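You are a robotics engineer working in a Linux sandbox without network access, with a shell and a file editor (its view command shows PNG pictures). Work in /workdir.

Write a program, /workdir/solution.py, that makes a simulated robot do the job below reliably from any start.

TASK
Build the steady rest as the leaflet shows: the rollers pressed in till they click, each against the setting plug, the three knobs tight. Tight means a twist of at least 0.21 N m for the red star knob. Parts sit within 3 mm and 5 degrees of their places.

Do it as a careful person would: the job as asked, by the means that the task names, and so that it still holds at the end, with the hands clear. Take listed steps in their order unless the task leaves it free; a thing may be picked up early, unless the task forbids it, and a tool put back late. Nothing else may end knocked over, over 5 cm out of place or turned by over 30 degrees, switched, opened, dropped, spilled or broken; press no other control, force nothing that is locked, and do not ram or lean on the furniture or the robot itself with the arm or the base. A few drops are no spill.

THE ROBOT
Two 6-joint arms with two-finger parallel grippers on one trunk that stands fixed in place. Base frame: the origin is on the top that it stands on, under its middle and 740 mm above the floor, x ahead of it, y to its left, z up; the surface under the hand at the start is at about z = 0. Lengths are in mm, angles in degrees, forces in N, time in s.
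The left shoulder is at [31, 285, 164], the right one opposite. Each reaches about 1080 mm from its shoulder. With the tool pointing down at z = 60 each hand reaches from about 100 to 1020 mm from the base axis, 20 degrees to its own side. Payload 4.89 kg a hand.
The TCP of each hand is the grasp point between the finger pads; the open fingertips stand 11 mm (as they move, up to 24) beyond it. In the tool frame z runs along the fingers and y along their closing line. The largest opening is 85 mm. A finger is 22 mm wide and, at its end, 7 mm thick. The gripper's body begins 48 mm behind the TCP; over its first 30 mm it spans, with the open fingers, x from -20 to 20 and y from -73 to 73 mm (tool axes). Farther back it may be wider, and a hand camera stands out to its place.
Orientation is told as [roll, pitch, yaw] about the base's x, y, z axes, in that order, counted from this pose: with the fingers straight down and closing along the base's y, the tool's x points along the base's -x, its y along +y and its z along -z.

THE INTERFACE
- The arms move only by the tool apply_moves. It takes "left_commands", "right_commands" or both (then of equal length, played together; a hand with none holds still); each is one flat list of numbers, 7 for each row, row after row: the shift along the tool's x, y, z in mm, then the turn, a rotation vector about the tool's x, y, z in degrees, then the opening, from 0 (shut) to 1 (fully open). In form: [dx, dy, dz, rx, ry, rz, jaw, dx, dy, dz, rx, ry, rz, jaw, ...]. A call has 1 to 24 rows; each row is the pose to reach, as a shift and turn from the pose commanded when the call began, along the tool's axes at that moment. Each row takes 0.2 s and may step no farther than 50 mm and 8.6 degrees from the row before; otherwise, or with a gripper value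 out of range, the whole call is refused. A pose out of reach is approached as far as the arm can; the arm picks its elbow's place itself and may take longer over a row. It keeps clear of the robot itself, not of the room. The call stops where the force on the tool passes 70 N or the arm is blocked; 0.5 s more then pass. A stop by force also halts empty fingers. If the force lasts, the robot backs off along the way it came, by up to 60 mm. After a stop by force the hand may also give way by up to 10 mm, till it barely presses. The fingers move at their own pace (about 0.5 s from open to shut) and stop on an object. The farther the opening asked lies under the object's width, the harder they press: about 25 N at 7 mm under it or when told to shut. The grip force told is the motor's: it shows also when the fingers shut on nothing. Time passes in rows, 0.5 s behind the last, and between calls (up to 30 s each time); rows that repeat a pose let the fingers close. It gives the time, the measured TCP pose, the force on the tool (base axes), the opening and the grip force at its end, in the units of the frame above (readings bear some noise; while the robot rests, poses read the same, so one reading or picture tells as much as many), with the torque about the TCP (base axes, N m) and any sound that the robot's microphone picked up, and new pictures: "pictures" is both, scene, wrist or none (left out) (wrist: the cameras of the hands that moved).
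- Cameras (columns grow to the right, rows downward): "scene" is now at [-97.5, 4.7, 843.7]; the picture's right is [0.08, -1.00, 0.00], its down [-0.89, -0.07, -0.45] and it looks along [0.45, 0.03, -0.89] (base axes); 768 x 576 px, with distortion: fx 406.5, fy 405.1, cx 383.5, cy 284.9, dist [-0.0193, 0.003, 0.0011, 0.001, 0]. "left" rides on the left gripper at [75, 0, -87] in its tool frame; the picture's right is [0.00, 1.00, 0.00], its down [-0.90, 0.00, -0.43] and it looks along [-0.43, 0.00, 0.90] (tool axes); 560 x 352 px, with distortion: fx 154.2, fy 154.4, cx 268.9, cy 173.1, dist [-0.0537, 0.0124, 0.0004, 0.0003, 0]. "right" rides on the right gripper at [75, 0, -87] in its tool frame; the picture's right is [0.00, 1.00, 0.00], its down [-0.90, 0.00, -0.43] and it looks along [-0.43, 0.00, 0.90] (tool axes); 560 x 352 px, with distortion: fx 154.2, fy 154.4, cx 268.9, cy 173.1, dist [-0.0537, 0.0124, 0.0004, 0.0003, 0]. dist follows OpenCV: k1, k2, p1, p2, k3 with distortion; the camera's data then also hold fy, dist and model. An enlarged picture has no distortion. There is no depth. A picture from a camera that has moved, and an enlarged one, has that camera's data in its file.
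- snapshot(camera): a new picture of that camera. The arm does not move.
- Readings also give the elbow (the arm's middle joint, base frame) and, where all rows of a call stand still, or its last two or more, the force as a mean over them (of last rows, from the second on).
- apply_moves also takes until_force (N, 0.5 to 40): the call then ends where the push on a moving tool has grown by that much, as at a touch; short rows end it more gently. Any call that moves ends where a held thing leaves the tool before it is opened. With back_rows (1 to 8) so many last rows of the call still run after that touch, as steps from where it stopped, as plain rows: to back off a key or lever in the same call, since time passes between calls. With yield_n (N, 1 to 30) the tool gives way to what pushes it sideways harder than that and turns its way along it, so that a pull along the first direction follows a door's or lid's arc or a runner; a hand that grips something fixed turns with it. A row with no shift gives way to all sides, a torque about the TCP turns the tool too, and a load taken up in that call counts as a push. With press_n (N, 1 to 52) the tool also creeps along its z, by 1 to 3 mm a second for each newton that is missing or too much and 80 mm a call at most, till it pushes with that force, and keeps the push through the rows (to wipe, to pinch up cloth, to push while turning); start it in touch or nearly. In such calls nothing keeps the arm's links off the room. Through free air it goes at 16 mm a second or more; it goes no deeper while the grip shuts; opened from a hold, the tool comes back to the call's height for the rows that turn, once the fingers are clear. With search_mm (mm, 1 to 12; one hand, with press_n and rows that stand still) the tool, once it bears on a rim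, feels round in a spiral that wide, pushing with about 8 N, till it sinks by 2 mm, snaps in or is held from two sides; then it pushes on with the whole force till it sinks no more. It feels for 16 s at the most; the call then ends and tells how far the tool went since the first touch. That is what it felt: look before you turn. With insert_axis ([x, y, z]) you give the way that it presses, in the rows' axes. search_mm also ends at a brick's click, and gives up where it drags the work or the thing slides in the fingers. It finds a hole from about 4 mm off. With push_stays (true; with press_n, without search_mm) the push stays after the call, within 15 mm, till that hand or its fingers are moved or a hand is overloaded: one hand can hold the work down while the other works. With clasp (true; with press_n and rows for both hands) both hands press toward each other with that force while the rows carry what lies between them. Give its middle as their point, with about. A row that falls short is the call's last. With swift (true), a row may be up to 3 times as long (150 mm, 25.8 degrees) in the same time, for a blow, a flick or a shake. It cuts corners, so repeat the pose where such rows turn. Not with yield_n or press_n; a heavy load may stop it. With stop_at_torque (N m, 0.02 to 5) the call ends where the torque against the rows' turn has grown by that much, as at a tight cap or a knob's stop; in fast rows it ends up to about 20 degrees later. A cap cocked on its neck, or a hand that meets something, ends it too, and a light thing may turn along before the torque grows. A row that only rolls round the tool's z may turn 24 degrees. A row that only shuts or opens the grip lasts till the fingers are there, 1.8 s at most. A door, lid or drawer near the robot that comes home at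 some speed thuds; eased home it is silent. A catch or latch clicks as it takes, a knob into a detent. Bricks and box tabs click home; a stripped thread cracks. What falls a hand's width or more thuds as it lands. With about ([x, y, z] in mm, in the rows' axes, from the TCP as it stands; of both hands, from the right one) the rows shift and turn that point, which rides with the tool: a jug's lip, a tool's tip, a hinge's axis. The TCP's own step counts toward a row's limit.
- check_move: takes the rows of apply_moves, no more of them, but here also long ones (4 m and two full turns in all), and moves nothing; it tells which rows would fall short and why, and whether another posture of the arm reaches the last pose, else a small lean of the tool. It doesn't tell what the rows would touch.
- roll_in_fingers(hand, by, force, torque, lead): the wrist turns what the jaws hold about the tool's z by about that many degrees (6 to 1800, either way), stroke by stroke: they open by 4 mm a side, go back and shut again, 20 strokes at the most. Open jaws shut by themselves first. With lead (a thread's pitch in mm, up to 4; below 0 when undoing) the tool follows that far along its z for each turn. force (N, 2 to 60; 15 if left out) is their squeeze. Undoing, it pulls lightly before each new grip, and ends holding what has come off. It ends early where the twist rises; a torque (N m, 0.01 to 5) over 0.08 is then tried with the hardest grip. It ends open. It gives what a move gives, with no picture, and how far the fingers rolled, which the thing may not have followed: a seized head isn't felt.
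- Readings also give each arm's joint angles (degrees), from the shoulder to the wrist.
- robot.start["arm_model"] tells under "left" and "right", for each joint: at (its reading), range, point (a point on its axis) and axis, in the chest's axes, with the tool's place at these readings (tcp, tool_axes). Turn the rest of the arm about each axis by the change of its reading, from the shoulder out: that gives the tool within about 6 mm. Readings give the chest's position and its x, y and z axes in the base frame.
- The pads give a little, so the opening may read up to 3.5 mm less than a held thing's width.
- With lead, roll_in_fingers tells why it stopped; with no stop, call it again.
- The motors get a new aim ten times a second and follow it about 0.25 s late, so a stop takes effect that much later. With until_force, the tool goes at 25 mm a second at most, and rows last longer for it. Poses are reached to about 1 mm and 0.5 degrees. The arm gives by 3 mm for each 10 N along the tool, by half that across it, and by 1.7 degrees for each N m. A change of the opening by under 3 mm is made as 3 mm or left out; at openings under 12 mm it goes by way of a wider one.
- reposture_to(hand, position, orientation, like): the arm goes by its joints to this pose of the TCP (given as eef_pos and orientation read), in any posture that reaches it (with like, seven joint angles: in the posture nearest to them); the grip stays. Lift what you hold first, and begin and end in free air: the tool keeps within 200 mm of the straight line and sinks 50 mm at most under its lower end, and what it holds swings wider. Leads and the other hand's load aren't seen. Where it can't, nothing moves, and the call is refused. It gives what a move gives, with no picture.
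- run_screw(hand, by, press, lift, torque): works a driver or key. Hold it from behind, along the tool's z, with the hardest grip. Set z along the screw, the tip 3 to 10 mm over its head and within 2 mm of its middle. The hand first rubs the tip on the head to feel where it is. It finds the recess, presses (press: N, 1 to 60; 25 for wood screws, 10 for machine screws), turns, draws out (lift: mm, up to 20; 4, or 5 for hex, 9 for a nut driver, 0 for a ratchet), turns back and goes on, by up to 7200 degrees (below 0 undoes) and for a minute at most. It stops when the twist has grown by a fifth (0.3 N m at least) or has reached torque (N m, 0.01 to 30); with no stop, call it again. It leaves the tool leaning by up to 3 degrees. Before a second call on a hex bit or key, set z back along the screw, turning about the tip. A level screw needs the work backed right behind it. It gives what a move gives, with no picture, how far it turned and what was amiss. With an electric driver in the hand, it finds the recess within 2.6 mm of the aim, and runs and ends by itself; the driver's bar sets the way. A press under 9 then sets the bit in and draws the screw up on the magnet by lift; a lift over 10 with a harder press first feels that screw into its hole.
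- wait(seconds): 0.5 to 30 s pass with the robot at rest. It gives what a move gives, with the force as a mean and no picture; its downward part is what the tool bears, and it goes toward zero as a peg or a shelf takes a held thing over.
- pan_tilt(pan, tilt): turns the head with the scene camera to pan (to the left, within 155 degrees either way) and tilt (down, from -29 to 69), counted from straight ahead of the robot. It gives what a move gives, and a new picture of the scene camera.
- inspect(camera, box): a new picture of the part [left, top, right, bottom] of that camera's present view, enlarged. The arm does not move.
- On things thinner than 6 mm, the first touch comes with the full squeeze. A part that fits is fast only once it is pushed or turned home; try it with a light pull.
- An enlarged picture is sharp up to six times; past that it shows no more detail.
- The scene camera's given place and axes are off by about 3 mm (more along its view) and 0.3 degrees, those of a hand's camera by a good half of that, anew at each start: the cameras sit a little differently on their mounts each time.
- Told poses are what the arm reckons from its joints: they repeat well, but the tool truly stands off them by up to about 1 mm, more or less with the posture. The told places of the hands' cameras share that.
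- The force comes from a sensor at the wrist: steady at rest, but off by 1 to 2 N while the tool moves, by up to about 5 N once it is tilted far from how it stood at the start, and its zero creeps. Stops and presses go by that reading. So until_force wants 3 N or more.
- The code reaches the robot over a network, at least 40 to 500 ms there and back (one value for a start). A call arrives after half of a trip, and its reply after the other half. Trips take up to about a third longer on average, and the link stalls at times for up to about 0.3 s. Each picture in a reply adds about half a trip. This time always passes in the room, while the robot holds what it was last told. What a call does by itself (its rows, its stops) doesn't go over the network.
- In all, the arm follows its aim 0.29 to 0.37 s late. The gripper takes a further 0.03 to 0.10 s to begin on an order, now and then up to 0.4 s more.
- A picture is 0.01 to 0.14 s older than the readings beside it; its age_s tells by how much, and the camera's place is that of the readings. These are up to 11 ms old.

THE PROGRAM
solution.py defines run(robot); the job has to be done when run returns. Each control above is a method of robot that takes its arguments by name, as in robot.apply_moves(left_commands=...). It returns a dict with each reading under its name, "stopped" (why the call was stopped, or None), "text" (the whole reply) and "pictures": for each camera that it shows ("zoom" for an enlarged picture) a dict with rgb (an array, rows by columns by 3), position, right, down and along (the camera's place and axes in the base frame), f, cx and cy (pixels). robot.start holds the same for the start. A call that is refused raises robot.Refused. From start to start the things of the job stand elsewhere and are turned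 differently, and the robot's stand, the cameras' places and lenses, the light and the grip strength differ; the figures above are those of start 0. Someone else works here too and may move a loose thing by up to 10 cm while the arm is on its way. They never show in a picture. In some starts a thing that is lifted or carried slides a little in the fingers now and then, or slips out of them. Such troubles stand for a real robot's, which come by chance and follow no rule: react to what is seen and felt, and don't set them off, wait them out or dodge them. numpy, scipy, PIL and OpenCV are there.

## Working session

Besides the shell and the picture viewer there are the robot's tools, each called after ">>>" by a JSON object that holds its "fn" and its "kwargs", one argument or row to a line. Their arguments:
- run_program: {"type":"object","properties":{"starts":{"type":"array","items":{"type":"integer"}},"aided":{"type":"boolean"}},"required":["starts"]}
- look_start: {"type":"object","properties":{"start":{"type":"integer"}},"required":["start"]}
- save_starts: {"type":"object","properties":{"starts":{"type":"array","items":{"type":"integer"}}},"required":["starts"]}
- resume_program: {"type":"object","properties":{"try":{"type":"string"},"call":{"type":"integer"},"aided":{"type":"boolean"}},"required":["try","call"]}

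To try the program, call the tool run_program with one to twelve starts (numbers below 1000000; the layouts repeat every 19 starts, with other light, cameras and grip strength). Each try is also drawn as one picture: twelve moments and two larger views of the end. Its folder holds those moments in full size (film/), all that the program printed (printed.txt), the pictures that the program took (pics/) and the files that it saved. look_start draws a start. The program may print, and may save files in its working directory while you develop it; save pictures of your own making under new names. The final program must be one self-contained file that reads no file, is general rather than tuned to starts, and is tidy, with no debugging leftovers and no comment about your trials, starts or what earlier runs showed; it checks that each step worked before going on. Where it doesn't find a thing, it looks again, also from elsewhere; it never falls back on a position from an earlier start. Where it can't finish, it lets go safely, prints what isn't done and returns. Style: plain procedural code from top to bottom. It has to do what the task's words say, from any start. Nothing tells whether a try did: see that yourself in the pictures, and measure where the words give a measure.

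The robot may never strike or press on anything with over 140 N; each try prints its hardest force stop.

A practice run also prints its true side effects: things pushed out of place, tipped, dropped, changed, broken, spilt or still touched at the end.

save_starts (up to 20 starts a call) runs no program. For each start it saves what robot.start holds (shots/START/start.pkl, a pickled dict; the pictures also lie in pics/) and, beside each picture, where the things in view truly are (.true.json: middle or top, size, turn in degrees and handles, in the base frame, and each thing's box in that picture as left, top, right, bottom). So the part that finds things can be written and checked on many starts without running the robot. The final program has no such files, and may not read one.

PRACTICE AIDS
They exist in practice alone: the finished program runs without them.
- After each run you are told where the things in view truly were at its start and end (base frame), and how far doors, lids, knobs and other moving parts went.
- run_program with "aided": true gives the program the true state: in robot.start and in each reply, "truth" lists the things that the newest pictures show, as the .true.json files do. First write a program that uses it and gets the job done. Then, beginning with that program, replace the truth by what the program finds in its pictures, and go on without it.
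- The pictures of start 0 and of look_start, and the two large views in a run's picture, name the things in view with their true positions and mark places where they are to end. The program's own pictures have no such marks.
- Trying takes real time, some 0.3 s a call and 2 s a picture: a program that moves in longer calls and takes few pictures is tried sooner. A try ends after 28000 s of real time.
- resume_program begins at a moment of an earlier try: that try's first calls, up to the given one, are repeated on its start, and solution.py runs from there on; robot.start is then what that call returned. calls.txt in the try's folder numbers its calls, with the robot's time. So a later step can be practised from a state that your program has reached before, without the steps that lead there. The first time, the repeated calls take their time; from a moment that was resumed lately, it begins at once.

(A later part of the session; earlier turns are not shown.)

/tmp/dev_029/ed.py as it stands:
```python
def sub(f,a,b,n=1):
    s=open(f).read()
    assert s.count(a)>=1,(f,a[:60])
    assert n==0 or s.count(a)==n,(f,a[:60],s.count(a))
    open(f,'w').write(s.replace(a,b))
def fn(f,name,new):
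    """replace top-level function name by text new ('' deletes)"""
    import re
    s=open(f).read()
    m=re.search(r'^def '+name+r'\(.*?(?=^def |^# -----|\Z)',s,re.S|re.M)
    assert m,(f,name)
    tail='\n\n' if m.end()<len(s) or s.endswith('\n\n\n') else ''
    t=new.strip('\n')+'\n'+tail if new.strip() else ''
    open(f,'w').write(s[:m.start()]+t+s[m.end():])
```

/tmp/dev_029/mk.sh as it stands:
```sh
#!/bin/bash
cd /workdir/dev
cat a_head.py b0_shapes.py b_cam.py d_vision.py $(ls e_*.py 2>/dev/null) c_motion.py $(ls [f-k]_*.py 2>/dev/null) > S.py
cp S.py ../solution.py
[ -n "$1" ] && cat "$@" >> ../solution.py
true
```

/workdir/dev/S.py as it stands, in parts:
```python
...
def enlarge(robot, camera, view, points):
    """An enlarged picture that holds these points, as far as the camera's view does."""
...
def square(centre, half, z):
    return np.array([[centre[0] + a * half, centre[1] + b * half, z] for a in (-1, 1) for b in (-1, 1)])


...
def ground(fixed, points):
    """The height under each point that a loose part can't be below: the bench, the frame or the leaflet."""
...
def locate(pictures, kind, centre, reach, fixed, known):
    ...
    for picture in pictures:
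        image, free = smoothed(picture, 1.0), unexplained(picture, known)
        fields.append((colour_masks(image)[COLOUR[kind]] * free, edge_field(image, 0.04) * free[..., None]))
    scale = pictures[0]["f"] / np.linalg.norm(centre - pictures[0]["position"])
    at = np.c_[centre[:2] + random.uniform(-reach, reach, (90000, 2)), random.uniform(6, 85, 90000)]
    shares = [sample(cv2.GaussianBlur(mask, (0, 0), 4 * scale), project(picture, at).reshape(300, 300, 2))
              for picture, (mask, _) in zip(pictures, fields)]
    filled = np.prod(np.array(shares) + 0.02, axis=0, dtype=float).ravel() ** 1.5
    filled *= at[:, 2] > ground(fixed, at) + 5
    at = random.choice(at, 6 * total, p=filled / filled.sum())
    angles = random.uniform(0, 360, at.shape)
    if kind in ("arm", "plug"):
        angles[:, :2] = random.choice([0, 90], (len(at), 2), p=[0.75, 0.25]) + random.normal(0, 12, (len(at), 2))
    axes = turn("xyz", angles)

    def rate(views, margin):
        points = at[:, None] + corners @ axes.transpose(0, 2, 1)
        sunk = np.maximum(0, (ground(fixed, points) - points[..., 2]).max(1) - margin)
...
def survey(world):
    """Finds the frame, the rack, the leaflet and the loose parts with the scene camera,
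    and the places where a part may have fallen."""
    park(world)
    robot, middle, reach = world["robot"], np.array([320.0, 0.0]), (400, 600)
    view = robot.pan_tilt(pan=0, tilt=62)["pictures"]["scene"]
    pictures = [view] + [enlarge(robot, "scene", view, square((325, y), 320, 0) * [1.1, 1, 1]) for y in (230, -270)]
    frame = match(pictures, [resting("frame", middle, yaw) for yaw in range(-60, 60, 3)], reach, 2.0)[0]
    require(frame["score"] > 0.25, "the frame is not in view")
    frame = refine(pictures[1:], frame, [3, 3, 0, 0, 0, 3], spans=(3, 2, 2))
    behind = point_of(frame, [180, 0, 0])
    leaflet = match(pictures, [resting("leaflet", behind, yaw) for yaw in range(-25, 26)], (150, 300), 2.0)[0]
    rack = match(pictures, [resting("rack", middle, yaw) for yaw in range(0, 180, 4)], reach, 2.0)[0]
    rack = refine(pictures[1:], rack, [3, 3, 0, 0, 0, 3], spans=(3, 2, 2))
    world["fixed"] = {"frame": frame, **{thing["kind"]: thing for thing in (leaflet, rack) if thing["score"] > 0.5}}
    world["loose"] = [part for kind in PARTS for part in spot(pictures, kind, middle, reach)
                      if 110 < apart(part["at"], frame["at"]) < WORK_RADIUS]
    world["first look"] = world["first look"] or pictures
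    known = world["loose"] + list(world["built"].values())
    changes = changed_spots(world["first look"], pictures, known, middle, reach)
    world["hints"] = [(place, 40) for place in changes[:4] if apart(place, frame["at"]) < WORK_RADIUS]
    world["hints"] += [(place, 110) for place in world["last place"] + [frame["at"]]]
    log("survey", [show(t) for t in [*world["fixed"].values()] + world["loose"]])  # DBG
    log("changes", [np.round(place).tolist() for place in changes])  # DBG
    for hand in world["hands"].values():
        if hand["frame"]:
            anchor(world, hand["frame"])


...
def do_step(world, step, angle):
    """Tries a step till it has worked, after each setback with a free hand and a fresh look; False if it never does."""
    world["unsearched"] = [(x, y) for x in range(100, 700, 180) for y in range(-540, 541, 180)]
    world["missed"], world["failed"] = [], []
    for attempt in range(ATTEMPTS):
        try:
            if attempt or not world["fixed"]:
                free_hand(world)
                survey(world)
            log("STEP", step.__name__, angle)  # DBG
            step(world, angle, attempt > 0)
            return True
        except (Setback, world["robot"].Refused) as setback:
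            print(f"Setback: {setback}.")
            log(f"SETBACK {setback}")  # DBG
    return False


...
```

View /workdir/view/diff30.png

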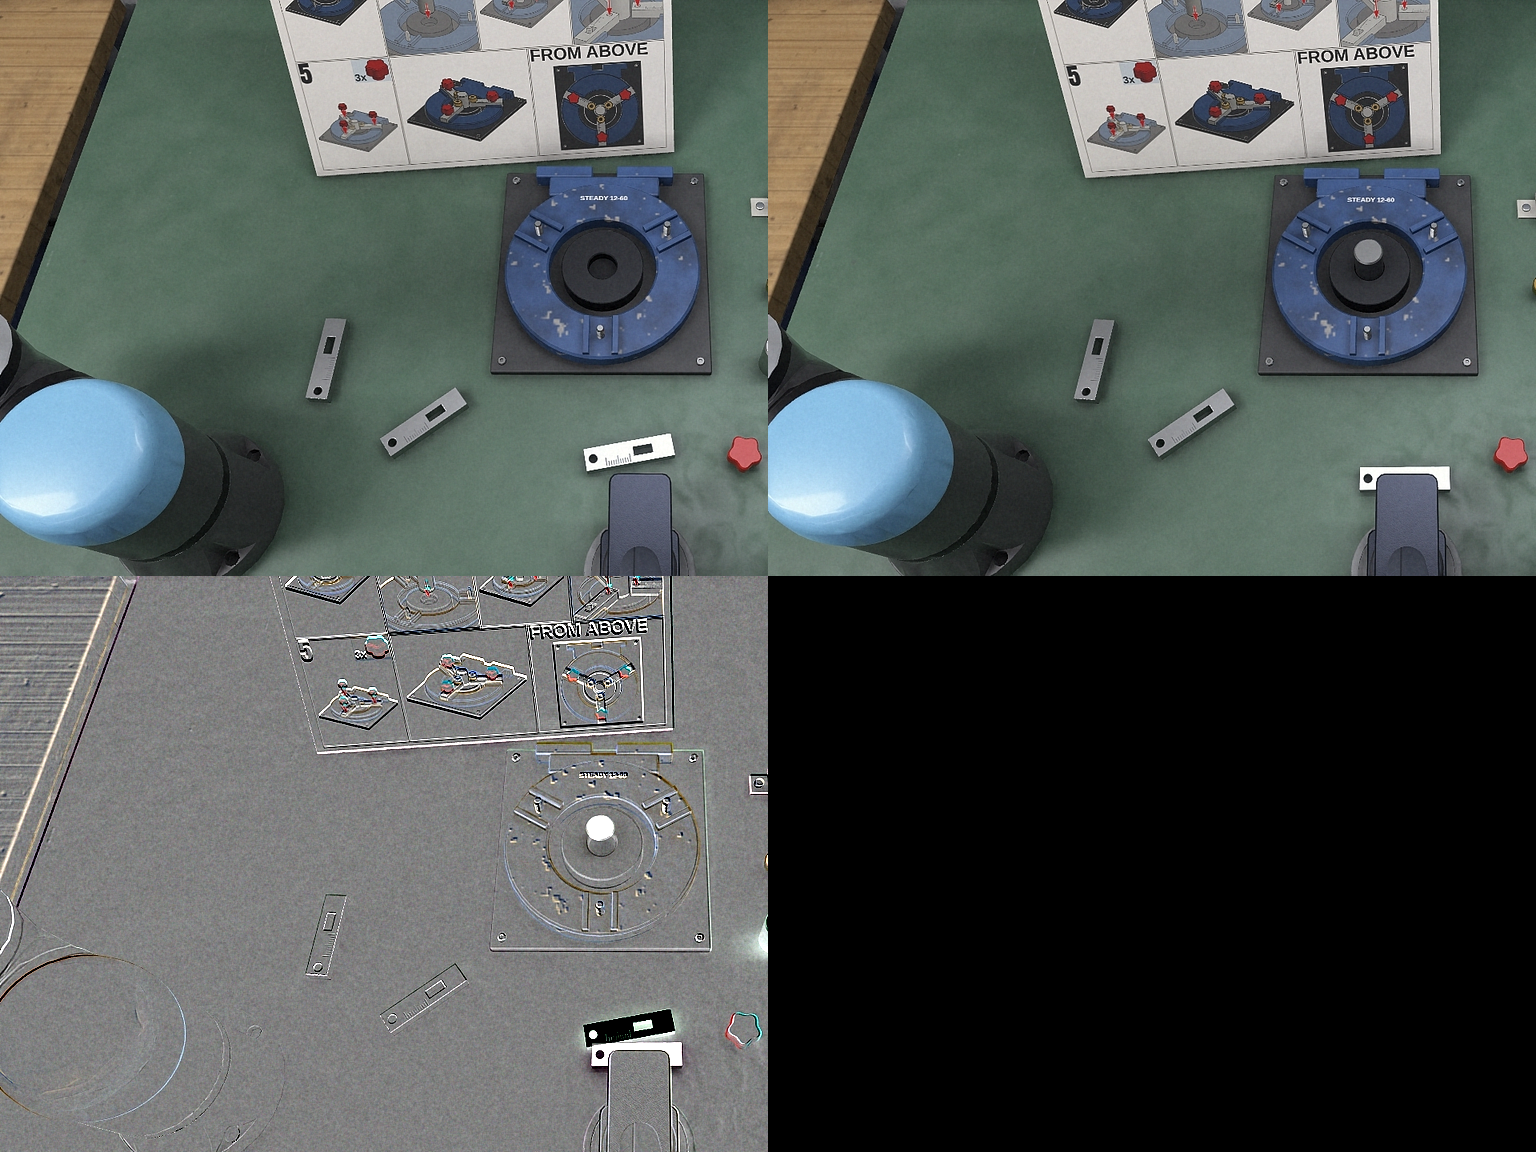

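```bash
cd /workdir/dev && python - <<'EOF'
from ed import sub
import glob
def where(a):
    fs=[f for f in sorted(glob.glob('[a-i]*_*.py')) if a in open(f).read()]
    assert len(fs)==1,(a,fs)
    return fs[0]
def S(a,b,n=1): sub(where(a),a,b,n)
S('''    pictures = [view] + [enlarge(robot, "scene", view, square((325, y), 320, 0) * [1.1, 1, 1]) for y in (230, -270)]
''','''    framing = (world["first look"] or [view])[0]
    pictures = [view] + [enlarge(robot, "scene", framing, square((325, y), 320, 0) * [1.1, 1, 1]) for y in (230, -270)]
''')
S('''    filled *= at[:, 2] > ground(fixed, at) + 5
''','''    filled = filled * (at[:, 2] > ground(fixed, at) + 5) + 1e-12
''')
S('''except (Setback, world["robot"].Refused) as setback:''','''except (Setback, ValueError, world["robot"].Refused) as setback:''',2)
EOF
./mk.sh; python lint.py S.py; cd ..; for s in 22 24 25 26 27 28; do echo "== $s"; grep -B7 -A12 SETBACK runs/029_start$s/log.txt | cut -c1-170; done
```

```text
unused top: []
long: []
== 22
731   seat knob[349.7, 9.8, 58.0]y40.9t0.0s0.66u0.69 [-0.06, 0.41, 0.0] | dz -0.34 tilt 0.41 u 0.68
733   gaps [-0.18, -0.26, -0.3] plug [-0.01, -0.62, 12.0] [0.9, 0.91, 0.88, 0.93]
733 STEP set_knob 180
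735   gaps [-0.19, -0.28, -0.31] plug [-0.09, -0.34, 12.0] [0.91, 0.9, 0.88, 0.93]
769   ident knob[234.0, -292.1, 12.0]y-35.2t0.0s0.85u0.80 
769   grasp left [233.96, -292.09, 34.0, -75.0, 0.0]
776   take knob [233.96, -292.09, 34.0, -75.0, 0.0] [0.44, -0.41, 0.0] 0.0 [0.0, -0.3, 0.2]
776 SETBACK the fingers missed the knob
793 survey ['frame[306.3, -50.0, 32.0]y-0.2t0.0s0.43u0.57', 'leaflet[500.3, 3.3, 0.0]y-5.0t0.0s0.85u0.00', 'rack[393.5, -311.4, 7.5]y-0.3t0.0s0.80u0.42', 'knob[264.8, -22
793 changes [[286.0, -22.0], [363.0, -58.0], [315.0, -91.0], [373.0, -382.0]]
793 STEP set_knob 180
818   seat knob[217.8, -63.2, 62.0]y-155.2t0.0s0.24u0.21 [12.28, 3.65, 4.0] | dz 4.49 tilt 0.84 u 0.22
824   ident knob[271.2, -237.2, 12.0]y-29.8t0.0s0.85u0.82 
827   gaps [-0.17, -0.17, -0.25] plug [-0.11, 0.2, 12.0] [0.84, 0.82, 0.89, 0.85]
834   ident knob[271.4, -237.3, 12.0]y-29.7t0.0s0.84u0.84 
834   grasp right [271.36, -237.31, 34.0, 45.0, 0.0]
842   take knob [271.36, -237.31, 34.0, 45.0, 0.0] [0.34, -0.19, 0.3] 30.0 [0.7, 0.3, -0.2]
849   held knob [1.0, 0.3, -0.0] 0.0 0.58 | [1.02, 0.34, 0.03] 0.59 0.64
856   insert knob [0.73, 0.79, 10.6] [0.13, -0.21, 7.3] [0.5, 0.1, 0.2]
867   stroke [0.5, -0.8, -1.4] [-0.1, -0.9, 2.8]
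== 24
242   ident arm[251.8, 218.6, 7.0]y-166.2t0.0s0.63u0.82 0.3499999940395355
242   grasp left [269.33, 222.86, 25.0, 13.84, 0.0]
253   take arm [269.33, 222.86, 25.0, 13.84, 0.0] [-0.03, -0.36, 0.0] 22.1 [0.6, 0.2, 0.4]
258   held arm [-0.05, 0.02, 0.0] -0.0 0.76 | [-1.39, -0.01, 1.32] 0.03 0.93
268   insert arm [0.04, -0.33, 24.67] [-0.16, -0.33, 19.87] [0.9, 0.5, -2.0]
268   ! None stopped in row 3 (left hand): it sank and bears again, or is held from two sides; the commanded pose is now the measured one [210.6, 39.5, 63.3]
275   feel [0.44, 0.47, 4.87] [1.0, 0.7, -0.3]
275 SETBACK the arm doesn't go over its stud
286   set down [186.47, -151.65, 26.47, -5.73, 0.1] [186.7, -152.0, 25.4] [0.3, 0.0, -2.3]
305 survey ['frame[257.2, 42.1, 32.0]y-0.4t0.0s0.54u0.76', 'leaflet[457.2, 116.9, 0.0]y-3.0t0.0s0.83u0.00', 'rack[345.0, -222.6, 7.5]y-0.5t0.0s0.75u0.41', 'arm[165.2, -14
305 changes [[264.0, 78.0], [303.0, 146.0]]
305 STEP set_arm 180
335   seat arm[195.0, 40.3, 39.0]y-180.0t0.0s0.17u0.17 [-2.22, -1.27, 0.0] | dz -0.7 tilt 0.85 u 0.17
343   ident arm[168.3, -151.1, 7.0]y174.2t0.0s0.55u0.82 0.6200000047683716
343   grasp right [186.17, -152.94, 25.0, 174.16, 0.0]
352   take arm [186.17, -152.94, 25.0, 174.16, 0.0] [0.23, 0.04, 0.3] 22.1 [0.4, -1.1, 0.2]
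358   held arm [0.14, 0.32, 0.0] -0.0 0.85 | [-0.9, 0.35, 1.18] -0.71 0.93
372   insert arm [0.24, 0.73, 24.79] [-0.36, 0.03, -1.21] [0.3, -1.7, -1.5]
383   seat arm[193.2, 39.3, 39.0]y-179.8t0.0s0.86u0.85 [-0.46, -0.22, 0.0] | dz -1.21 tilt 0.02 u 0.93
383 STEP set_arm 300
--
408   held arm [-0.02, 0.73, -0.0] -0.0 0.63 | [-0.36, 0.81, 1.21] -0.44 0.88
418   insert arm [-0.0, 0.14, 24.43] [-0.4, 0.24, -0.27] [0.4, -1.2, -1.3]
428   seat arm[291.9, -18.2, 39.0]y-59.9t0.0s0.77u0.87 [0.16, 0.06, 0.0] | dz -1.17 tilt 0.62 u 0.9
428 STEP set_roller 60
436   ident roller[411.3, -142.9, 12.0]y-0.0t0.0s0.82u0.72 
436   grasp right [411.32, -142.86, 40.0, 60.0, 0.0]
445   take roller [411.32, -142.86, 40.0, 60.0, 0.0] [0.38, -0.24, -0.3] 0.0 [0.2, -0.9, 0.0]
445 SETBACK the fingers missed the roller
461 survey ['frame[257.4, 42.1, 32.0]y-0.3t0.0s0.48u0.67', 'leaflet[457.4, 117.2, 0.0]y-3.0t0.0s0.82u0.00', 'rack[345.0, -222.6, 7.5]y-0.5t0.0s0.75u0.41', 'roller[406.6, 
461 changes [[227.0, 67.0], [267.0, 1.0], [303.0, 146.0]]
461 STEP set_roller 60
489   seat roller[273.0, 66.7, 47.0]y59.9t0.0s0.29u0.18 [-0.17, 2.01, 0.0] | dz -1.23 tilt 0.69 u 0.17
498   ident roller[419.3, -239.2, 12.0]y-0.0t0.0s0.67u0.27 
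515   stray 40 roller[420.4, -236.7, 12.0]y-131.7t179.7s0.80u0.00
531   stray 15 roller[420.4, -236.7, 11.9]y-79.2t179.4s0.81u0.00
531   grasp right [416.39, -251.81, 23.7, -105.0, 55.0]
544   take roller [416.39, -251.81, 23.7, -105.0, 55.0] [0.01, 0.71, -0.3] 21.4 [0.3, -1.0, -0.8]
556   set down [437.75, -215.97, 25.84, -51.23, -35.0] [438.3, -216.3, 26.6] [-0.3, -1.7, 1.7]
572   stray 40 roller[443.3, -226.7, 11.0]y62.2t90.7s0.74u0.00
588   stray 15 roller[443.8, -227.0, 11.1]y54.7t86.8s0.65u0.00
== 25
82   insert plug [-0.09, -0.32, 17.0] [-0.09, -0.12, 0.2] [-0.3, 0.2, -1.9]
91   seat plug[361.0, 189.4, 44.0]y0.0t0.0s0.74u0.68 [0.15, -0.44, 0.0] | dz 0.2 tilt 0.2 u 0.68
91 STEP set_arm 60
98   ident arm[164.1, 222.2, 7.0]y-133.3t0.0s0.59u0.74 0.6700000166893005
98   grasp right [176.49, 235.31, 25.0, 226.71, 0.0]
109   take arm [176.49, 235.31, 25.0, 226.71, 0.0] [-0.39, -0.11, -0.3] 22.1 [-0.5, -0.9, 0.7]
110   ! None stopped in row 5 (right hand): the held thing left the tool; the commanded pose is now the measured one [185.8, 236.5, 119.8]
112 SETBACK the arm slipped out of the fingers
132 survey ['frame[360.0, 185.7, 32.0]y0.0t0.0s0.52u0.42', 'leaflet[544.0, 179.8, 0.0]y-5.0t0.0s0.84u0.00', 'rack[451.4, -79.4, 7.5]y0.7t0.0s0.77u0.71', 'arm[182.0, 337.2
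132 changes [[374.0, 172.0]]
132 STEP set_arm 60
158   seat arm[387.8, 239.5, 39.0]y60.2t0.0s0.16u0.22 [-9.5, 1.38, 0.0] | dz 0.23 tilt 0.74 u 0.24
165   ident arm[177.0, 250.0, 7.0]y-148.8t0.0s0.69u0.73 0.7200000286102295
165   grasp right [192.41, 259.36, 25.0, 211.18, 0.0]
173   take arm [192.41, 259.36, 25.0, 211.18, 0.0] [0.19, -0.46, 0.0] 22.1 [-0.6, -0.3, 0.3]
181   held arm [-1.4, -0.2, -0.0] 0.0 0.6 | [-0.91, -0.35, 1.78] 2.86 0.94
191   insert arm [0.09, -0.13, 24.48] [-0.11, -0.43, -0.02] [-0.4, 0.2, -0.9]
199   seat arm[393.7, 246.7, 39.0]y60.1t0.0s0.77u0.80 [-0.35, -0.07, 0.0] | dz -0.66 tilt 0.14 u 0.81
199 STEP set_arm 180
208   ident arm[183.8, 341.4, 7.0]y-163.8t0.0s0.76u0.82 0.6499999761581421
== 26
93   no route [24.26, 53.49, 102.12, 90.0, 0.0] [64.49, 109.32, 25.0, -94.31, 0.0] 5 right hand would fall short: row 2, 3, 4, 5, 6, 7, 8, 9, 10, 11, 12, 13, 14 (row 2: t
93   no route [24.26, 53.49, 102.12, 90.0, 0.0] [64.49, 109.32, 25.0, -94.31, 0.0] 5 right hand would fall short: row 2, 3, 4, 5, 6, 7, 8, 9, 10, 11, 12, 13, 14 (row 2: t
93   no route [24.26, 53.49, 102.12, 90.0, 0.0] [64.49, 109.32, 25.0, -94.31, 0.0] 5 right hand would fall short: row 2, 3, 4, 5, 6, 7, 8, 9, 10, 11, 12, 13, 14 (row 2: t
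93   no route [24.26, 53.49, 102.12, 90.0, 0.0] [64.49, 109.32, 25.0, -94.31, 0.0] 5 right hand would fall short: row 2, 3, 4, 5, 6, 7, 8, 9, 10, 11, 12, 13, 14 (row 2: t
130 calib left 0.81 [-2.22, 1.5] [-1.58, 0.94, -3.38, -0.08, -0.02, 0.0] [0.14, -0.1, -0.13, -0.1, -0.03, 0.2]
130   grasp left [64.74, 108.88, 25.0, 85.69, 0.0]
138   take arm [64.74, 108.88, 25.0, 85.69, 0.0] [-0.54, 0.22, 0.4] 0.0 [-0.5, -0.4, 0.2]
138 SETBACK the fingers missed the arm
156 survey ['frame[263.4, 40.5, 32.0]y-0.3t0.0s0.54u0.71', 'leaflet[469.3, 39.6, 0.0]y0.0t0.0s0.85u0.00', 'rack[352.5, -227.4, 7.5]y0.2t0.0s0.72u0.40', 'arm[104.0, 184.8,
156 changes [[264.0, 63.0]]
156 STEP set_arm 60
181   seat arm[286.0, 90.1, 39.0]y59.9t0.0s0.16u0.21 [-9.94, 1.96, 0.0] | dz 1.9 tilt 2.5 u 0.29
188   ident arm[100.1, 183.5, 7.0]y-91.2t0.0s0.78u0.86 0.6600000262260437
188   grasp right [100.47, 201.54, 25.0, -91.23, 0.0]
197   take arm [100.47, 201.54, 25.0, -91.23, 0.0] [-0.37, -1.24, 0.0] 22.1 [-0.5, -0.6, 0.4]
204   held arm [-0.8, 0.78, 0.0] -0.0 0.87 | [-1.17, 0.77, 0.4] -0.15 0.96
217   insert arm [0.19, 0.29, 25.05] [-0.11, -0.31, -0.05] [-0.3, -0.8, -1.6]
225   seat arm[292.2, 97.6, 39.0]y60.2t0.0s0.78u0.84 [-0.42, 0.34, 0.0] | dz -0.59 tilt 0.12 u 0.84
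225 STEP set_arm 180
231   ident arm[375.6, 248.8, 7.0]y126.7t0.0s0.65u0.92 0.7400000095367432
== 27
19 survey ['frame[354.1, 42.7, 32.0]y-0.1t0.0s0.54u0.69', 'leaflet[548.1, 76.4, 0.0]y-5.0t0.0s0.85u0.00', 'rack[443.0, -220.0, 7.5]y-0.1t0.0s0.72u0.46', 'plug[317.6, -212
19 changes []
19 STEP set_plug 0
54 calib right 0.81 [-0.47, 2.76] [-0.07, 2.05, -1.71, -0.16, -0.06, 0.0] [-0.11, -0.02, -0.0, 0.17, 0.09, -0.16]
62   ident plug[324.4, -216.1, 26.0]y0.0t0.0s0.75u0.67 
62   grasp right [324.42, -216.08, 53.0, 15.0, 0.0]
72   take plug [324.42, -216.08, 53.0, 15.0, 0.0] [0.08, 0.28, -0.1] 0.0 [0.3, 0.0, 0.3]
72 SETBACK the fingers missed the plug
87 survey ['frame[354.1, 42.7, 32.0]y-0.1t0.0s0.54u0.70', 'leaflet[548.1, 76.4, 0.0]y-5.0t0.0s0.85u0.00', 'rack[443.0, -220.0, 7.5]y-0.1t0.0s0.72u0.47', 'plug[231.2, -165
87 changes []
87 STEP set_plug 0
113   seat plug[356.1, 38.1, 44.0]y-0.0t0.0s0.33u0.15 [-4.12, -1.36, 0.0] | dz -0.01 tilt 0.66 u 0.15
121   ident plug[237.6, -169.7, 26.0]y0.0t0.0s0.67u0.57 
121   grasp right [237.64, -169.68, 53.0, 30.0, 0.0]
133   take plug [237.64, -169.68, 53.0, 30.0, 0.0] [0.06, -0.32, -0.1] 30.0 [-0.4, -1.0, 0.8]
138   held plug [0.06, 0.29, -0.0] 0.0 0.82 | [0.15, 0.29, -0.08] 0.07 0.81
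150   insert plug [-0.92, 0.79, 16.6] [-0.52, 0.29, 0.2] [0.4, 0.0, -1.6]
160   seat plug[359.5, 39.8, 44.0]y-0.0t0.0s0.80u0.68 [-0.73, 0.31, 0.0] | dz 0.04 tilt 0.6 u 0.69
160 STEP set_arm 60
168   ident arm[186.1, 97.7, 7.0]y-52.2t0.0s0.76u0.89 0.6200000047683716
--
612   slide 4.77 5.4 [-3.1, -0.2, 0.8] False
626   slide 4.21 5.11 [1.4, -3.1, 1.0] False
631   gaps [-0.0, -0.23, -0.39] plug [-0.21, 0.15, 12.0] [0.95, 0.89, 0.89, 0.94]
638   ident knob[284.3, -114.4, 12.0]y19.2t0.0s0.86u0.81 
638   grasp right [284.33, -114.37, 34.0, 45.0, 0.0]
650   take knob [284.33, -114.37, 34.0, 45.0, 0.0] [0.07, -0.23, 0.6] 30.0 [0.6, -0.5, 1.2]
651   ! None stopped in row 8 (right hand): the held thing left the tool; the commanded pose is now the measured one [309.5, -71.4, 120.3]
654 SETBACK the knob slipped out of the fingers
670 survey ['frame[354.3, 42.6, 32.0]y0.0t0.0s0.47u0.62', 'leaflet[548.3, 76.8, 0.0]y-5.0t0.0s0.86u0.00', 'rack[442.9, -220.1, 7.5]y-0.0t0.0s0.78u0.47', 'knob[286.6, -92.
670 changes [[353.0, 78.0], [442.0, -221.0], [362.0, 6.0], [413.0, 39.0], [243.0, 49.0], [271.0, -73.0]]
670 STEP set_knob 60
696   seat knob[399.0, 118.9, 58.0]y89.3t0.0s0.20u0.15 [8.21, 6.21, 0.0] | dz 0.24 tilt 1.55 u 0.15
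704   ident knob[294.3, -95.9, 12.0]y17.3t0.0s0.85u0.82 
707   gaps [-0.01, -0.2, -0.39] plug [0.06, 0.05, 12.0] [0.91, 0.87, 0.93, 0.94]
714   ident knob[294.4, -96.1, 12.0]y17.2t0.0s0.87u0.83 
714   grasp right [294.41, -96.08, 34.0, 90.0, 0.0]
722   take knob [294.41, -96.08, 34.0, 90.0, 0.0] [0.59, 0.28, 0.2] 29.5 [0.4, -0.1, 1.6]
728   held knob [-1.08, 0.62, -0.0] 0.0 0.63 | [-0.77, 0.6, -0.39] 0.23 0.69
737   insert knob [0.57, 0.9, 10.1] [-0.43, -0.1, 7.4] [0.3, -1.8, 0.7]
747   stroke [0.0, 0.3, -1.2] [0.2, -0.4, 4.0]
== 28
626   gaps [-0.32, -0.23, -0.27] plug [0.31, -0.26, 12.0] [0.97, 0.9, 0.89, 0.89]
626 STEP set_knob 180
627   gaps [-0.31, -0.23, -0.26] plug [0.3, -0.34, 12.0] [0.97, 0.87, 0.89, 0.88]
634   ident knob[297.5, -217.5, 12.0]y6.9t0.0s0.86u0.78 
634   grasp right [297.47, -217.53, 34.0, 30.0, 0.0]
640   take knob [297.47, -217.53, 34.0, 30.0, 0.0] [-0.17, -0.17, 0.9] 30.0 [-0.6, -0.4, 0.2]
641   ! None stopped in row 11 (right hand): the held thing left the tool; the commanded pose is now the measured one [304.5, -125.3, 77.8]
644 SETBACK the knob slipped out of the fingers
659 survey ['frame[359.8, -7.1, 32.0]y-0.2t0.0s0.42u0.69', 'leaflet[555.8, 22.4, 0.0]y-1.0t0.0s0.87u0.00', 'rack[448.3, -270.4, 7.5]y-0.2t0.0s0.81u0.46', 'knob[229.8, -30
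659 changes [[360.0, 24.0], [355.0, -38.0], [417.0, -10.0], [248.0, -3.0], [290.0, 7.0]]
659 STEP set_knob 180
682   seat knob[269.4, -5.9, 62.0]y156.5t0.0s0.23u0.18 [10.85, -3.61, 4.0] | dz 4.53 tilt 1.16 u 0.18
689   ident knob[305.6, -149.5, 12.0]y-7.0t0.0s0.85u0.77 
692   gaps [-0.29, -0.25, -0.25] plug [0.15, -0.15, 12.0] [0.87, 0.87, 0.88, 0.89]
698   ident knob[305.6, -149.5, 12.0]y-7.1t0.0s0.87u0.82 
698   grasp right [305.56, -149.55, 34.0, -90.0, 0.0]
704   take knob [305.56, -149.55, 34.0, -90.0, 0.0] [0.44, 0.75, 0.3] 30.0 [-0.4, -0.5, 0.0]
714   held knob [-0.43, -0.12, 0.0] -0.0 0.6 | [0.07, -0.07, -0.52] 0.49 0.69
722   insert knob [0.16, -0.26, 10.63] [-0.14, -0.26, 7.23] [-0.9, -1.0, -0.1]
732   stroke [-0.9, 0.9, -0.8] [0.0, -1.6, 3.7]
```

>>> {"fn": "run_program", "kwargs": {
  "starts": [30,31,32,33,34,35,36,37,40,49,53,56]
}}

```text
start 30: the program ran to its end; ended at 1141 s after 480 calls; force stops 0; side effects: none; picture: runs/030_start30/film.png
truly, at the start (base frame, mm): setting plug middle [211.0, -139.0, 26.0], turned -29.0 degrees; slotted arm middle [115.0, 10.0, 7.0], turned -79.0 degrees; slotted arm middle [212.0, 325.0, 7.0], turned -4.0 degrees; slotted arm middle [145.0, 216.0, 7.0], turned -53.0 degrees; bronze roller middle [294.0, -147.0, 12.0], turned 4.0 degrees; red star knob middle [113.0, -102.0, 12.0], turned 84.0 degrees; bronze roller middle [400.0, -225.0, 16.0], turned -90.0 degrees; red star knob middle [208.0, -208.0, 12.0], turned -131.0 degrees; bronze roller middle [331.0, -371.0, 12.0], turned 3.0 degrees; red star knob middle [139.0, -256.0, 12.0], turned -88.0 degrees; leaflet middle [553.0, 176.0, 133.0], turned -85.0 degrees; brass clamp collar middle [330.0, -660.0, 7.0], turned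 -90.0 degrees
truly, at the end (base frame, mm): setting plug middle [310.0, 40.0, 44.0], turned -28.0 degrees; slotted arm middle [341.0, 93.0, 39.0], turned 60.0 degrees; slotted arm middle [341.0, -14.0, 39.0], turned -60.0 degrees; slotted arm middle [248.0, 40.0, 39.0], turned -180.0 degrees; bronze roller middle [323.0, 62.0, 47.0], turned 20.0 degrees; red star knob middle [350.0, 109.0, 58.0], turned 50.0 degrees; bronze roller middle [284.0, 40.0, 47.0], turned -105.0 degrees; red star knob middle [230.0, 40.0, 58.0], turned -41.0 degrees; bronze roller middle [323.0, 18.0, 47.0], turned 137.0 degrees; red star knob middle [350.0, -29.0, 58.0], turned -150.0 degrees
Setback: the knob slipped out of the fingers.
Setback: the knob slipped out of the fingers.
The steady rest is built.

start 31: the program ran to its end; ended at 1134 s after 389 calls; force stops 0; side effects: none; picture: runs/030_start31/film.png
truly, at the start (base frame, mm): setting plug middle [323.0, -141.0, 26.0], turned -96.0 degrees; slotted arm middle [175.0, 143.0, 7.0], turned 159.0 degrees; slotted arm middle [465.0, 160.0, 7.0], turned -46.0 degrees; slotted arm middle [304.0, 159.0, 7.0], turned -152.0 degrees; bronze roller middle [444.0, -145.0, 12.0], turned 153.0 degrees; red star knob middle [375.0, -211.0, 12.0], turned -114.0 degrees; bronze roller middle [523.0, -195.0, 12.0], turned 81.0 degrees; red star knob middle [291.0, -228.0, 12.0], turned -11.0 degrees; bronze roller middle [450.0, -325.0, 16.0], turned -90.0 degrees; red star knob middle [355.0, -394.0, 12.0], turned -112.0 degrees; leaflet middle [658.0, 6.0, 133.0], turned -92.0 degrees
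truly, at the end (base frame, mm): setting plug middle [360.0, -10.0, 44.0], turned -103.0 degrees; slotted arm middle [391.0, -64.0, 39.0], turned -60.0 degrees; slotted arm middle [298.0, -10.0, 39.0], turned 180.0 degrees; slotted arm middle [391.0, 43.0, 39.0], turned 60.0 degrees; bronze roller middle [372.0, 12.0, 47.0], turned -58.0 degrees; red star knob middle [400.0, 59.0, 58.0], turned -107.0 degrees; bronze roller middle [334.0, -10.0, 47.0], turned 80.0 degrees; red star knob middle [280.0, -10.0, 58.0], turned 18.0 degrees; bronze roller middle [373.0, -32.0, 47.0], turned 31.0 degrees; red star knob middle [400.0, -79.0, 58.0], turned -98.0 degrees
The steady rest is built.

start 32: the program ran to its end; ended at 1226 s after 536 calls; force stops 0; side effects: none; picture: runs/030_start32/film.png
truly, at the start (base frame, mm): setting plug middle [253.0, -279.0, 26.0], turned 25.0 degrees; slotted arm middle [278.0, 177.0, 7.0], turned -102.0 degrees; slotted arm middle [387.0, 172.0, 7.0], turned 158.0 degrees; slotted arm middle [494.0, 236.0, 7.0], turned 14.0 degrees; bronze roller middle [518.0, -183.0, 12.0], turned -135.0 degrees; red star knob middle [191.0, -119.0, 12.0], turned 87.0 degrees; bronze roller middle [408.0, -275.0, 11.0], turned -91.0 degrees; red star knob middle [277.0, -167.0, 12.0], turned -87.0 degrees; bronze roller middle [542.0, -350.0, 12.0], turned 31.0 degrees; red star knob middle [381.0, -330.0, 12.0], turned -29.0 degrees; leaflet middle [659.0, -10.0, 133.0], turned -90.0 degrees; brass clamp collar middle [380.0, -710.0, 7.0], turned -90.0 degrees; centre cone middle [280.0, -710.0, 20.0], turned -90.0 degrees
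truly, at the end (base frame, mm): setting plug middle [360.0, -10.0, 44.0], turned 15.0 degrees; slotted arm middle [298.0, -10.0, 39.0], turned -179.0 degrees; slotted arm middle [391.0, 44.0, 39.0], turned 60.0 degrees; slotted arm middle [391.0, -63.0, 39.0], turned -60.0 degrees; bronze roller middle [373.0, 12.0, 47.0], turned 162.0 degrees; red star knob middle [280.0, -10.0, 58.0], turned 33.0 degrees; bronze roller middle [334.0, -9.0, 47.0], turned -36.0 degrees; red star knob middle [400.0, 59.0, 58.0], turned -109.0 degrees; bronze roller middle [373.0, -32.0, 47.0], turned 174.0 degrees; red star knob middle [400.0, -79.0, 58.0], turned -5.0 degrees
Setback: the roller slipped out of the fingers.
The steady rest is built.

start 33: the program ran to its end; ended at 1260 s after 515 calls; force stops 0; side effects: none; picture: runs/030_start33/film.png
truly, at the start (base frame, mm): setting plug middle [100.0, -39.0, 26.0], turned 32.0 degrees; slotted arm middle [153.0, 132.0, 7.0], turned 45.0 degrees; slotted arm middle [468.0, 313.0, 7.0], turned 90.0 degrees; slotted arm middle [231.0, 335.0, 7.0], turned -32.0 degrees; bronze roller middle [335.0, -97.0, 12.0], turned -54.0 degrees; red star knob middle [280.0, -67.0, 12.0], turned -29.0 degrees; bronze roller middle [415.0, -180.0, 12.0], turned 123.0 degrees; red star knob middle [256.0, -229.0, 12.0], turned 83.0 degrees; bronze roller middle [424.0, -273.0, 11.0], turned 160.0 degrees; red star knob middle [352.0, -213.0, 12.0], turned -45.0 degrees; leaflet middle [639.0, 174.0, 133.0], turned -88.0 degrees
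truly, at the end (base frame, mm): setting plug middle [360.0, 90.0, 44.0], turned 74.0 degrees; slotted arm middle [391.0, 143.0, 39.0], turned 60.0 degrees; slotted arm middle [298.0, 90.0, 39.0], turned 180.0 degrees; slotted arm middle [391.0, 37.0, 39.0], turned -61.0 degrees; bronze roller middle [373.0, 112.0, 47.0], turned 81.0 degrees; red star knob middle [400.0, 159.0, 58.0], turned -44.0 degrees; bronze roller middle [334.0, 90.0, 47.0], turned 123.0 degrees; red star knob middle [400.0, 21.0, 58.0], turned 180.0 degrees; bronze roller middle [373.0, 68.0, 47.0], turned -9.0 degrees; red star knob middle [280.0, 90.0, 58.0], turned 139.0 degrees
Setback: the fingers missed the plug.
Setback: the knob slipped out of the fingers.
The steady rest is built.

start 34: the program ran to its end; ended at 1112 s after 614 calls; force stops 0; side effects: none; picture: runs/030_start34/film.png
truly, at the start (base frame, mm): setting plug middle [290.0, 12.0, 26.0], turned -42.0 degrees; slotted arm middle [170.0, 352.0, 7.0], turned 62.0 degrees; slotted arm middle [174.0, 189.0, 7.0], turned -64.0 degrees; slotted arm middle [466.0, 384.0, 7.0], turned -53.0 degrees; bronze roller middle [507.0, -68.0, 12.0], turned 171.0 degrees; red star knob middle [384.0, -16.0, 12.0], turned -69.0 degrees; bronze roller middle [409.0, -81.0, 11.0], turned -90.0 degrees; red star knob middle [188.0, 1.0, 12.0], turned 105.0 degrees; bronze roller middle [441.0, -231.0, 12.0], turned 112.0 degrees; red star knob middle [326.0, -77.0, 12.0], turned -85.0 degrees; leaflet middle [668.0, 150.0, 133.0], turned -90.0 degrees
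truly, at the end (base frame, mm): setting plug middle [360.0, 190.0, 44.0], turned -49.0 degrees; slotted arm middle [171.0, 299.0, 44.0], turned -8.0 degrees; slotted arm middle [393.0, 247.0, 39.0], turned 60.0 degrees; slotted arm middle [295.0, 190.0, 39.0], turned -180.0 degrees; bronze roller middle [507.0, -68.0, 12.0], turned 171.0 degrees; red star knob middle [384.0, -16.0, 12.0], turned -69.0 degrees; bronze roller middle [409.0, -81.0, 11.0], turned -90.0 degrees; red star knob middle [188.0, 1.0, 12.0], turned 105.0 degrees; bronze roller middle [441.0, -231.0, 12.0], turned 112.0 degrees; red star knob middle [326.0, -77.0, 12.0], turned -85.0 degrees
Setback: the arm slipped out of the fingers.
Setback: the fingers came down on something by the arm.
Setback: the fingers came down on something by the arm.
Setback: the hand was stopped on its way.
Setback: the hand was stopped on its way.
Setback: the hand was stopped on its way.
Setback: the hand was stopped on its way.
Not done: arm 3, roller 1, roller 2, roller 3, knob 1, knob 2, knob 3.

start 35: the program ran to its end; ended at 1320 s after 608 calls; force stops 0; side effects: none; picture: runs/030_start35/film.png
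truly, at the start (base frame, mm): setting plug middle [67.0, -113.0, 26.0], turned -69.0 degrees; slotted arm middle [135.0, 153.0, 7.0], turned -123.0 degrees; slotted arm middle [31.0, 223.0, 7.0], turned 18.0 degrees; slotted arm middle [248.0, 211.0, 7.0], turned -50.0 degrees; bronze roller middle [400.0, -152.0, 12.0], turned 174.0 degrees; red star knob middle [164.0, -220.0, 12.0], turned 1.0 degrees; bronze roller middle [288.0, -196.0, 12.0], turned 0.0 degrees; red star knob middle [221.0, -292.0, 12.0], turned -104.0 degrees; bronze roller middle [309.0, -301.0, 12.0], turned 47.0 degrees; red star knob middle [81.0, -281.0, 12.0], turned -121.0 degrees; leaflet middle [559.0, -10.0, 133.0], turned -90.0 degrees; brass clamp collar middle [280.0, -710.0, 7.0], turned -90.0 degrees
truly, at the end (base frame, mm): setting plug middle [260.0, -10.0, 44.0], turned 17.0 degrees; slotted arm middle [291.0, 44.0, 39.0], turned 60.0 degrees; slotted arm middle [291.0, -64.0, 39.0], turned -60.0 degrees; slotted arm middle [198.0, -10.0, 39.0], turned 179.0 degrees; bronze roller middle [234.0, -10.0, 47.0], turned -166.0 degrees; red star knob middle [300.0, 59.0, 58.0], turned 16.0 degrees; bronze roller middle [273.0, 12.0, 47.0], turned 29.0 degrees; red star knob middle [180.0, -10.0, 58.0], turned 177.0 degrees; bronze roller middle [273.0, -32.0, 47.0], turned 168.0 degrees; red star knob middle [300.0, -79.0, 58.0], turned -93.0 degrees
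Setback: the plug has shifted in the fingers.
Setback: the plug slipped out of the fingers.
Setback: the roller slipped out of the fingers.
The steady rest is built.

start 36: the program ran to its end; ended at 1278 s after 518 calls; force stops 0; side effects: none; picture: runs/030_start36/film.png
truly, at the start (base frame, mm): setting plug middle [218.0, -320.0, 26.0], turned 151.0 degrees; slotted arm middle [148.0, -13.0, 7.0], turned -151.0 degrees; slotted arm middle [112.0, 102.0, 7.0], turned -127.0 degrees; slotted arm middle [367.0, 214.0, 7.0], turned 131.0 degrees; bronze roller middle [536.0, -275.0, 12.0], turned 40.0 degrees; red star knob middle [257.0, -262.0, 12.0], turned 83.0 degrees; bronze roller middle [466.0, -271.0, 12.0], turned -93.0 degrees; red star knob middle [332.0, -275.0, 12.0], turned 44.0 degrees; bronze roller middle [378.0, -479.0, 12.0], turned 7.0 degrees; red star knob middle [327.0, -411.0, 12.0], turned 103.0 degrees; leaflet middle [561.0, -1.0, 133.0], turned -86.0 degrees; brass clamp collar middle [330.0, -760.0, 7.0], turned -90.0 degrees; centre cone middle [230.0, -760.0, 20.0], turned -90.0 degrees; leaflet middle [599.0, -1000.0, 133.0], turned -90.0 degrees
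truly, at the end (base frame, mm): setting plug middle [310.0, -60.0, 44.0], turned 102.0 degrees; slotted arm middle [341.0, -6.0, 39.0], turned 59.0 degrees; slotted arm middle [248.0, -60.0, 39.0], turned -180.0 degrees; slotted arm middle [341.0, -113.0, 39.0], turned -60.0 degrees; bronze roller middle [284.0, -60.0, 47.0], turned -18.0 degrees; red star knob middle [350.0, 9.0, 58.0], turned 108.0 degrees; bronze roller middle [323.0, -37.0, 47.0], turned 133.0 degrees; red star knob middle [230.0, -60.0, 58.0], turned 75.0 degrees; bronze roller middle [323.0, -82.0, 47.0], turned 126.0 degrees; red star knob middle [350.0, -129.0, 58.0], turned 31.0 degrees
Setback: the knob slipped out of the fingers.
The steady rest is built.

start 37: the program ran to its end; ended at 1181 s after 462 calls; force stops 0; side effects: none; picture: runs/030_start37/film.png
truly, at the start (base frame, mm): setting plug middle [183.0, -141.0, 26.0], turned -23.0 degrees; slotted arm middle [80.0, 147.0, 7.0], turned -138.0 degrees; slotted arm middle [406.0, 257.0, 7.0], turned 111.0 degrees; slotted arm middle [366.0, 416.0, 7.0], turned -66.0 degrees; bronze roller middle [302.0, -17.0, 12.0], turned -92.0 degrees; red star knob middle [138.0, -26.0, 12.0], turned -90.0 degrees; bronze roller middle [271.0, -106.0, 12.0], turned 121.0 degrees; red star knob middle [94.0, 37.0, 12.0], turned 97.0 degrees; bronze roller middle [255.0, -176.0, 12.0], turned -46.0 degrees; red star knob middle [101.0, -154.0, 12.0], turned 55.0 degrees; leaflet middle [559.0, 140.0, 133.0], turned -90.0 degrees
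truly, at the end (base frame, mm): setting plug middle [260.0, 140.0, 44.0], turned -10.0 degrees; slotted arm middle [291.0, 194.0, 39.0], turned 60.0 degrees; slotted arm middle [198.0, 140.0, 39.0], turned 179.0 degrees; slotted arm middle [291.0, 87.0, 39.0], turned -60.0 degrees; bronze roller middle [273.0, 162.0, 47.0], turned -136.0 degrees; red star knob middle [180.0, 140.0, 58.0], turned 12.0 degrees; bronze roller middle [234.0, 139.0, 47.0], turned -164.0 degrees; red star knob middle [300.0, 209.0, 58.0], turned 103.0 degrees; bronze roller middle [273.0, 118.0, 47.0], turned 73.0 degrees; red star knob middle [300.0, 71.0, 58.0], turned 150.0 degrees
Setback: the fingers came down on something by the arm.
The steady rest is built.

start 40: the program ran to its end; ended at 1126 s after 493 calls; force stops 0; side effects: none; picture: runs/030_start40/film.png
truly, at the start (base frame, mm): setting plug middle [75.0, -184.0, 26.0], turned -114.0 degrees; slotted arm middle [392.0, 195.0, 7.0], turned -100.0 degrees; slotted arm middle [229.0, -242.0, 7.0], turned -178.0 degrees; slotted arm middle [209.0, 302.0, 7.0], turned -154.0 degrees; bronze roller middle [292.0, -177.0, 12.0], turned 41.0 degrees; red star knob middle [166.0, -190.0, 12.0], turned -32.0 degrees; bronze roller middle [350.0, -275.0, 16.0], turned -90.0 degrees; red star knob middle [123.0, -271.0, 12.0], turned -86.0 degrees; bronze roller middle [311.0, -324.0, 11.0], turned -88.0 degrees; red star knob middle [259.0, -370.0, 12.0], turned 64.0 degrees; leaflet middle [536.0, -116.0, 133.0], turned -88.0 degrees; brass clamp collar middle [280.0, -710.0, 7.0], turned -90.0 degrees; centre cone middle [180.0, -710.0, 20.0], turned -90.0 degrees
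truly, at the end (base frame, mm): setting plug middle [260.0, -10.0, 44.0], turned -163.0 degrees; slotted arm middle [198.0, -10.0, 39.0], turned -179.0 degrees; slotted arm middle [291.0, 44.0, 39.0], turned 60.0 degrees; slotted arm middle [291.0, -63.0, 39.0], turned -61.0 degrees; bronze roller middle [273.0, 13.0, 47.0], turned 177.0 degrees; red star knob middle [300.0, 59.0, 58.0], turned -42.0 degrees; bronze roller middle [234.0, -9.0, 47.0], turned -104.0 degrees; red star knob middle [180.0, -10.0, 58.0], turned -62.0 degrees; bronze roller middle [273.0, -32.0, 47.0], turned 59.0 degrees; red star knob middle [300.0, -79.0, 58.0], turned 73.0 degrees
The steady rest is built.

start 49: the program ran to its end; ended at 1552 s after 656 calls; force stops 0; side effects: none; picture: runs/030_start49/film.png
truly, at the start (base frame, mm): setting plug middle [211.0, -139.0, 26.0], turned -29.0 degrees; slotted arm middle [115.0, 10.0, 7.0], turned -79.0 degrees; slotted arm middle [212.0, 325.0, 7.0], turned -4.0 degrees; slotted arm middle [145.0, 216.0, 7.0], turned -53.0 degrees; bronze roller middle [294.0, -147.0, 12.0], turned 4.0 degrees; red star knob middle [113.0, -102.0, 12.0], turned 84.0 degrees; bronze roller middle [400.0, -225.0, 16.0], turned -90.0 degrees; red star knob middle [208.0, -208.0, 12.0], turned -130.0 degrees; bronze roller middle [332.0, -370.0, 12.0], turned 3.0 degrees; red star knob middle [139.0, -256.0, 12.0], turned -88.0 degrees; leaflet middle [553.0, 177.0, 133.0], turned -85.0 degrees; brass clamp collar middle [330.0, -660.0, 7.0], turned -90.0 degrees
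truly, at the end (base frame, mm): setting plug middle [310.0, 40.0, 44.0], turned -60.0 degrees; slotted arm middle [341.0, 94.0, 39.0], turned 59.0 degrees; slotted arm middle [341.0, -13.0, 39.0], turned -60.0 degrees; slotted arm middle [248.0, 40.0, 39.0], turned 180.0 degrees; bronze roller middle [322.0, 63.0, 47.0], turned 34.0 degrees; red star knob middle [350.0, 109.0, 58.0], turned 161.0 degrees; bronze roller middle [284.0, 40.0, 47.0], turned -102.0 degrees; red star knob middle [230.0, 40.0, 58.0], turned -123.0 degrees; bronze roller middle [323.0, 18.0, 47.0], turned 33.0 degrees; red star knob middle [350.0, -29.0, 58.0], turned -79.0 degrees
Setback: the plug has shifted in the fingers.
Setback: the fingers missed the plug.
Setback: the arm slipped out of the fingers.
Setback: the roller slipped out of the fingers.
Setback: the knob has shifted in the fingers.
The steady rest is built.

start 53: the program ran to its end; ended at 1371 s after 551 calls; force stops 0; side effects: none; picture: runs/030_start53/film.png
truly, at the start (base frame, mm): setting plug middle [290.0, 12.0, 26.0], turned -42.0 degrees; slotted arm middle [174.0, 189.0, 7.0], turned -64.0 degrees; slotted arm middle [466.0, 384.0, 7.0], turned -53.0 degrees; bronze roller middle [507.0, -68.0, 12.0], turned 171.0 degrees; red star knob middle [384.0, -16.0, 12.0], turned -69.0 degrees; bronze roller middle [409.0, -81.0, 11.0], turned -90.0 degrees; red star knob middle [188.0, 1.0, 12.0], turned 105.0 degrees; bronze roller middle [441.0, -231.0, 12.0], turned 112.0 degrees; red star knob middle [326.0, -77.0, 12.0], turned -85.0 degrees; leaflet middle [668.0, 150.0, 133.0], turned -90.0 degrees; brass clamp collar middle [380.0, -510.0, 7.0], turned -90.0 degrees
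truly, at the end (base frame, mm): setting plug middle [360.0, 190.0, 44.0], turned -49.0 degrees; slotted arm middle [391.0, 137.0, 39.0], turned -60.0 degrees; slotted arm middle [391.0, 244.0, 39.0], turned 59.0 degrees; slotted arm middle [298.0, 190.0, 39.0], turned -179.0 degrees; bronze roller middle [334.0, 191.0, 47.0], turned 143.0 degrees; red star knob middle [400.0, 259.0, 58.0], turned -98.0 degrees; bronze roller middle [372.0, 213.0, 47.0], turned -88.0 degrees; red star knob middle [280.0, 190.0, 58.0], turned 81.0 degrees; bronze roller middle [373.0, 168.0, 47.0], turned -128.0 degrees; red star knob middle [400.0, 121.0, 58.0], turned -102.0 degrees
Setback: the fingers missed the knob.
The steady rest is built.

start 56: the program ran to its end; ended at 1114 s after 449 calls; force stops 0; side effects: none; picture: runs/030_start56/film.png
truly, at the start (base frame, mm): setting plug middle [183.0, -141.0, 26.0], turned -23.0 degrees; slotted arm middle [80.0, 147.0, 7.0], turned -138.0 degrees; slotted arm middle [406.0, 257.0, 7.0], turned 111.0 degrees; slotted arm middle [366.0, 416.0, 7.0], turned -66.0 degrees; bronze roller middle [302.0, -17.0, 12.0], turned -92.0 degrees; red star knob middle [138.0, -26.0, 12.0], turned -90.0 degrees; bronze roller middle [271.0, -106.0, 12.0], turned 121.0 degrees; red star knob middle [94.0, 37.0, 12.0], turned 97.0 degrees; bronze roller middle [255.0, -176.0, 12.0], turned -46.0 degrees; red star knob middle [101.0, -154.0, 12.0], turned 55.0 degrees; leaflet middle [559.0, 140.0, 133.0], turned -90.0 degrees
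truly, at the end (base frame, mm): setting plug middle [260.0, 140.0, 44.0], turned -10.0 degrees; slotted arm middle [198.0, 140.0, 39.0], turned -180.0 degrees; slotted arm middle [291.0, 194.0, 39.0], turned 59.0 degrees; slotted arm middle [291.0, 87.0, 39.0], turned -60.0 degrees; bronze roller middle [272.0, 163.0, 47.0], turned -123.0 degrees; red star knob middle [180.0, 140.0, 58.0], turned -140.0 degrees; bronze roller middle [234.0, 140.0, 47.0], turned -165.0 degrees; red star knob middle [300.0, 209.0, 58.0], turned 98.0 degrees; bronze roller middle [273.0, 118.0, 47.0], turned 73.0 degrees; red star knob middle [300.0, 71.0, 58.0], turned 18.0 degrees
Setback: the fingers missed the arm.
The steady rest is built.
```

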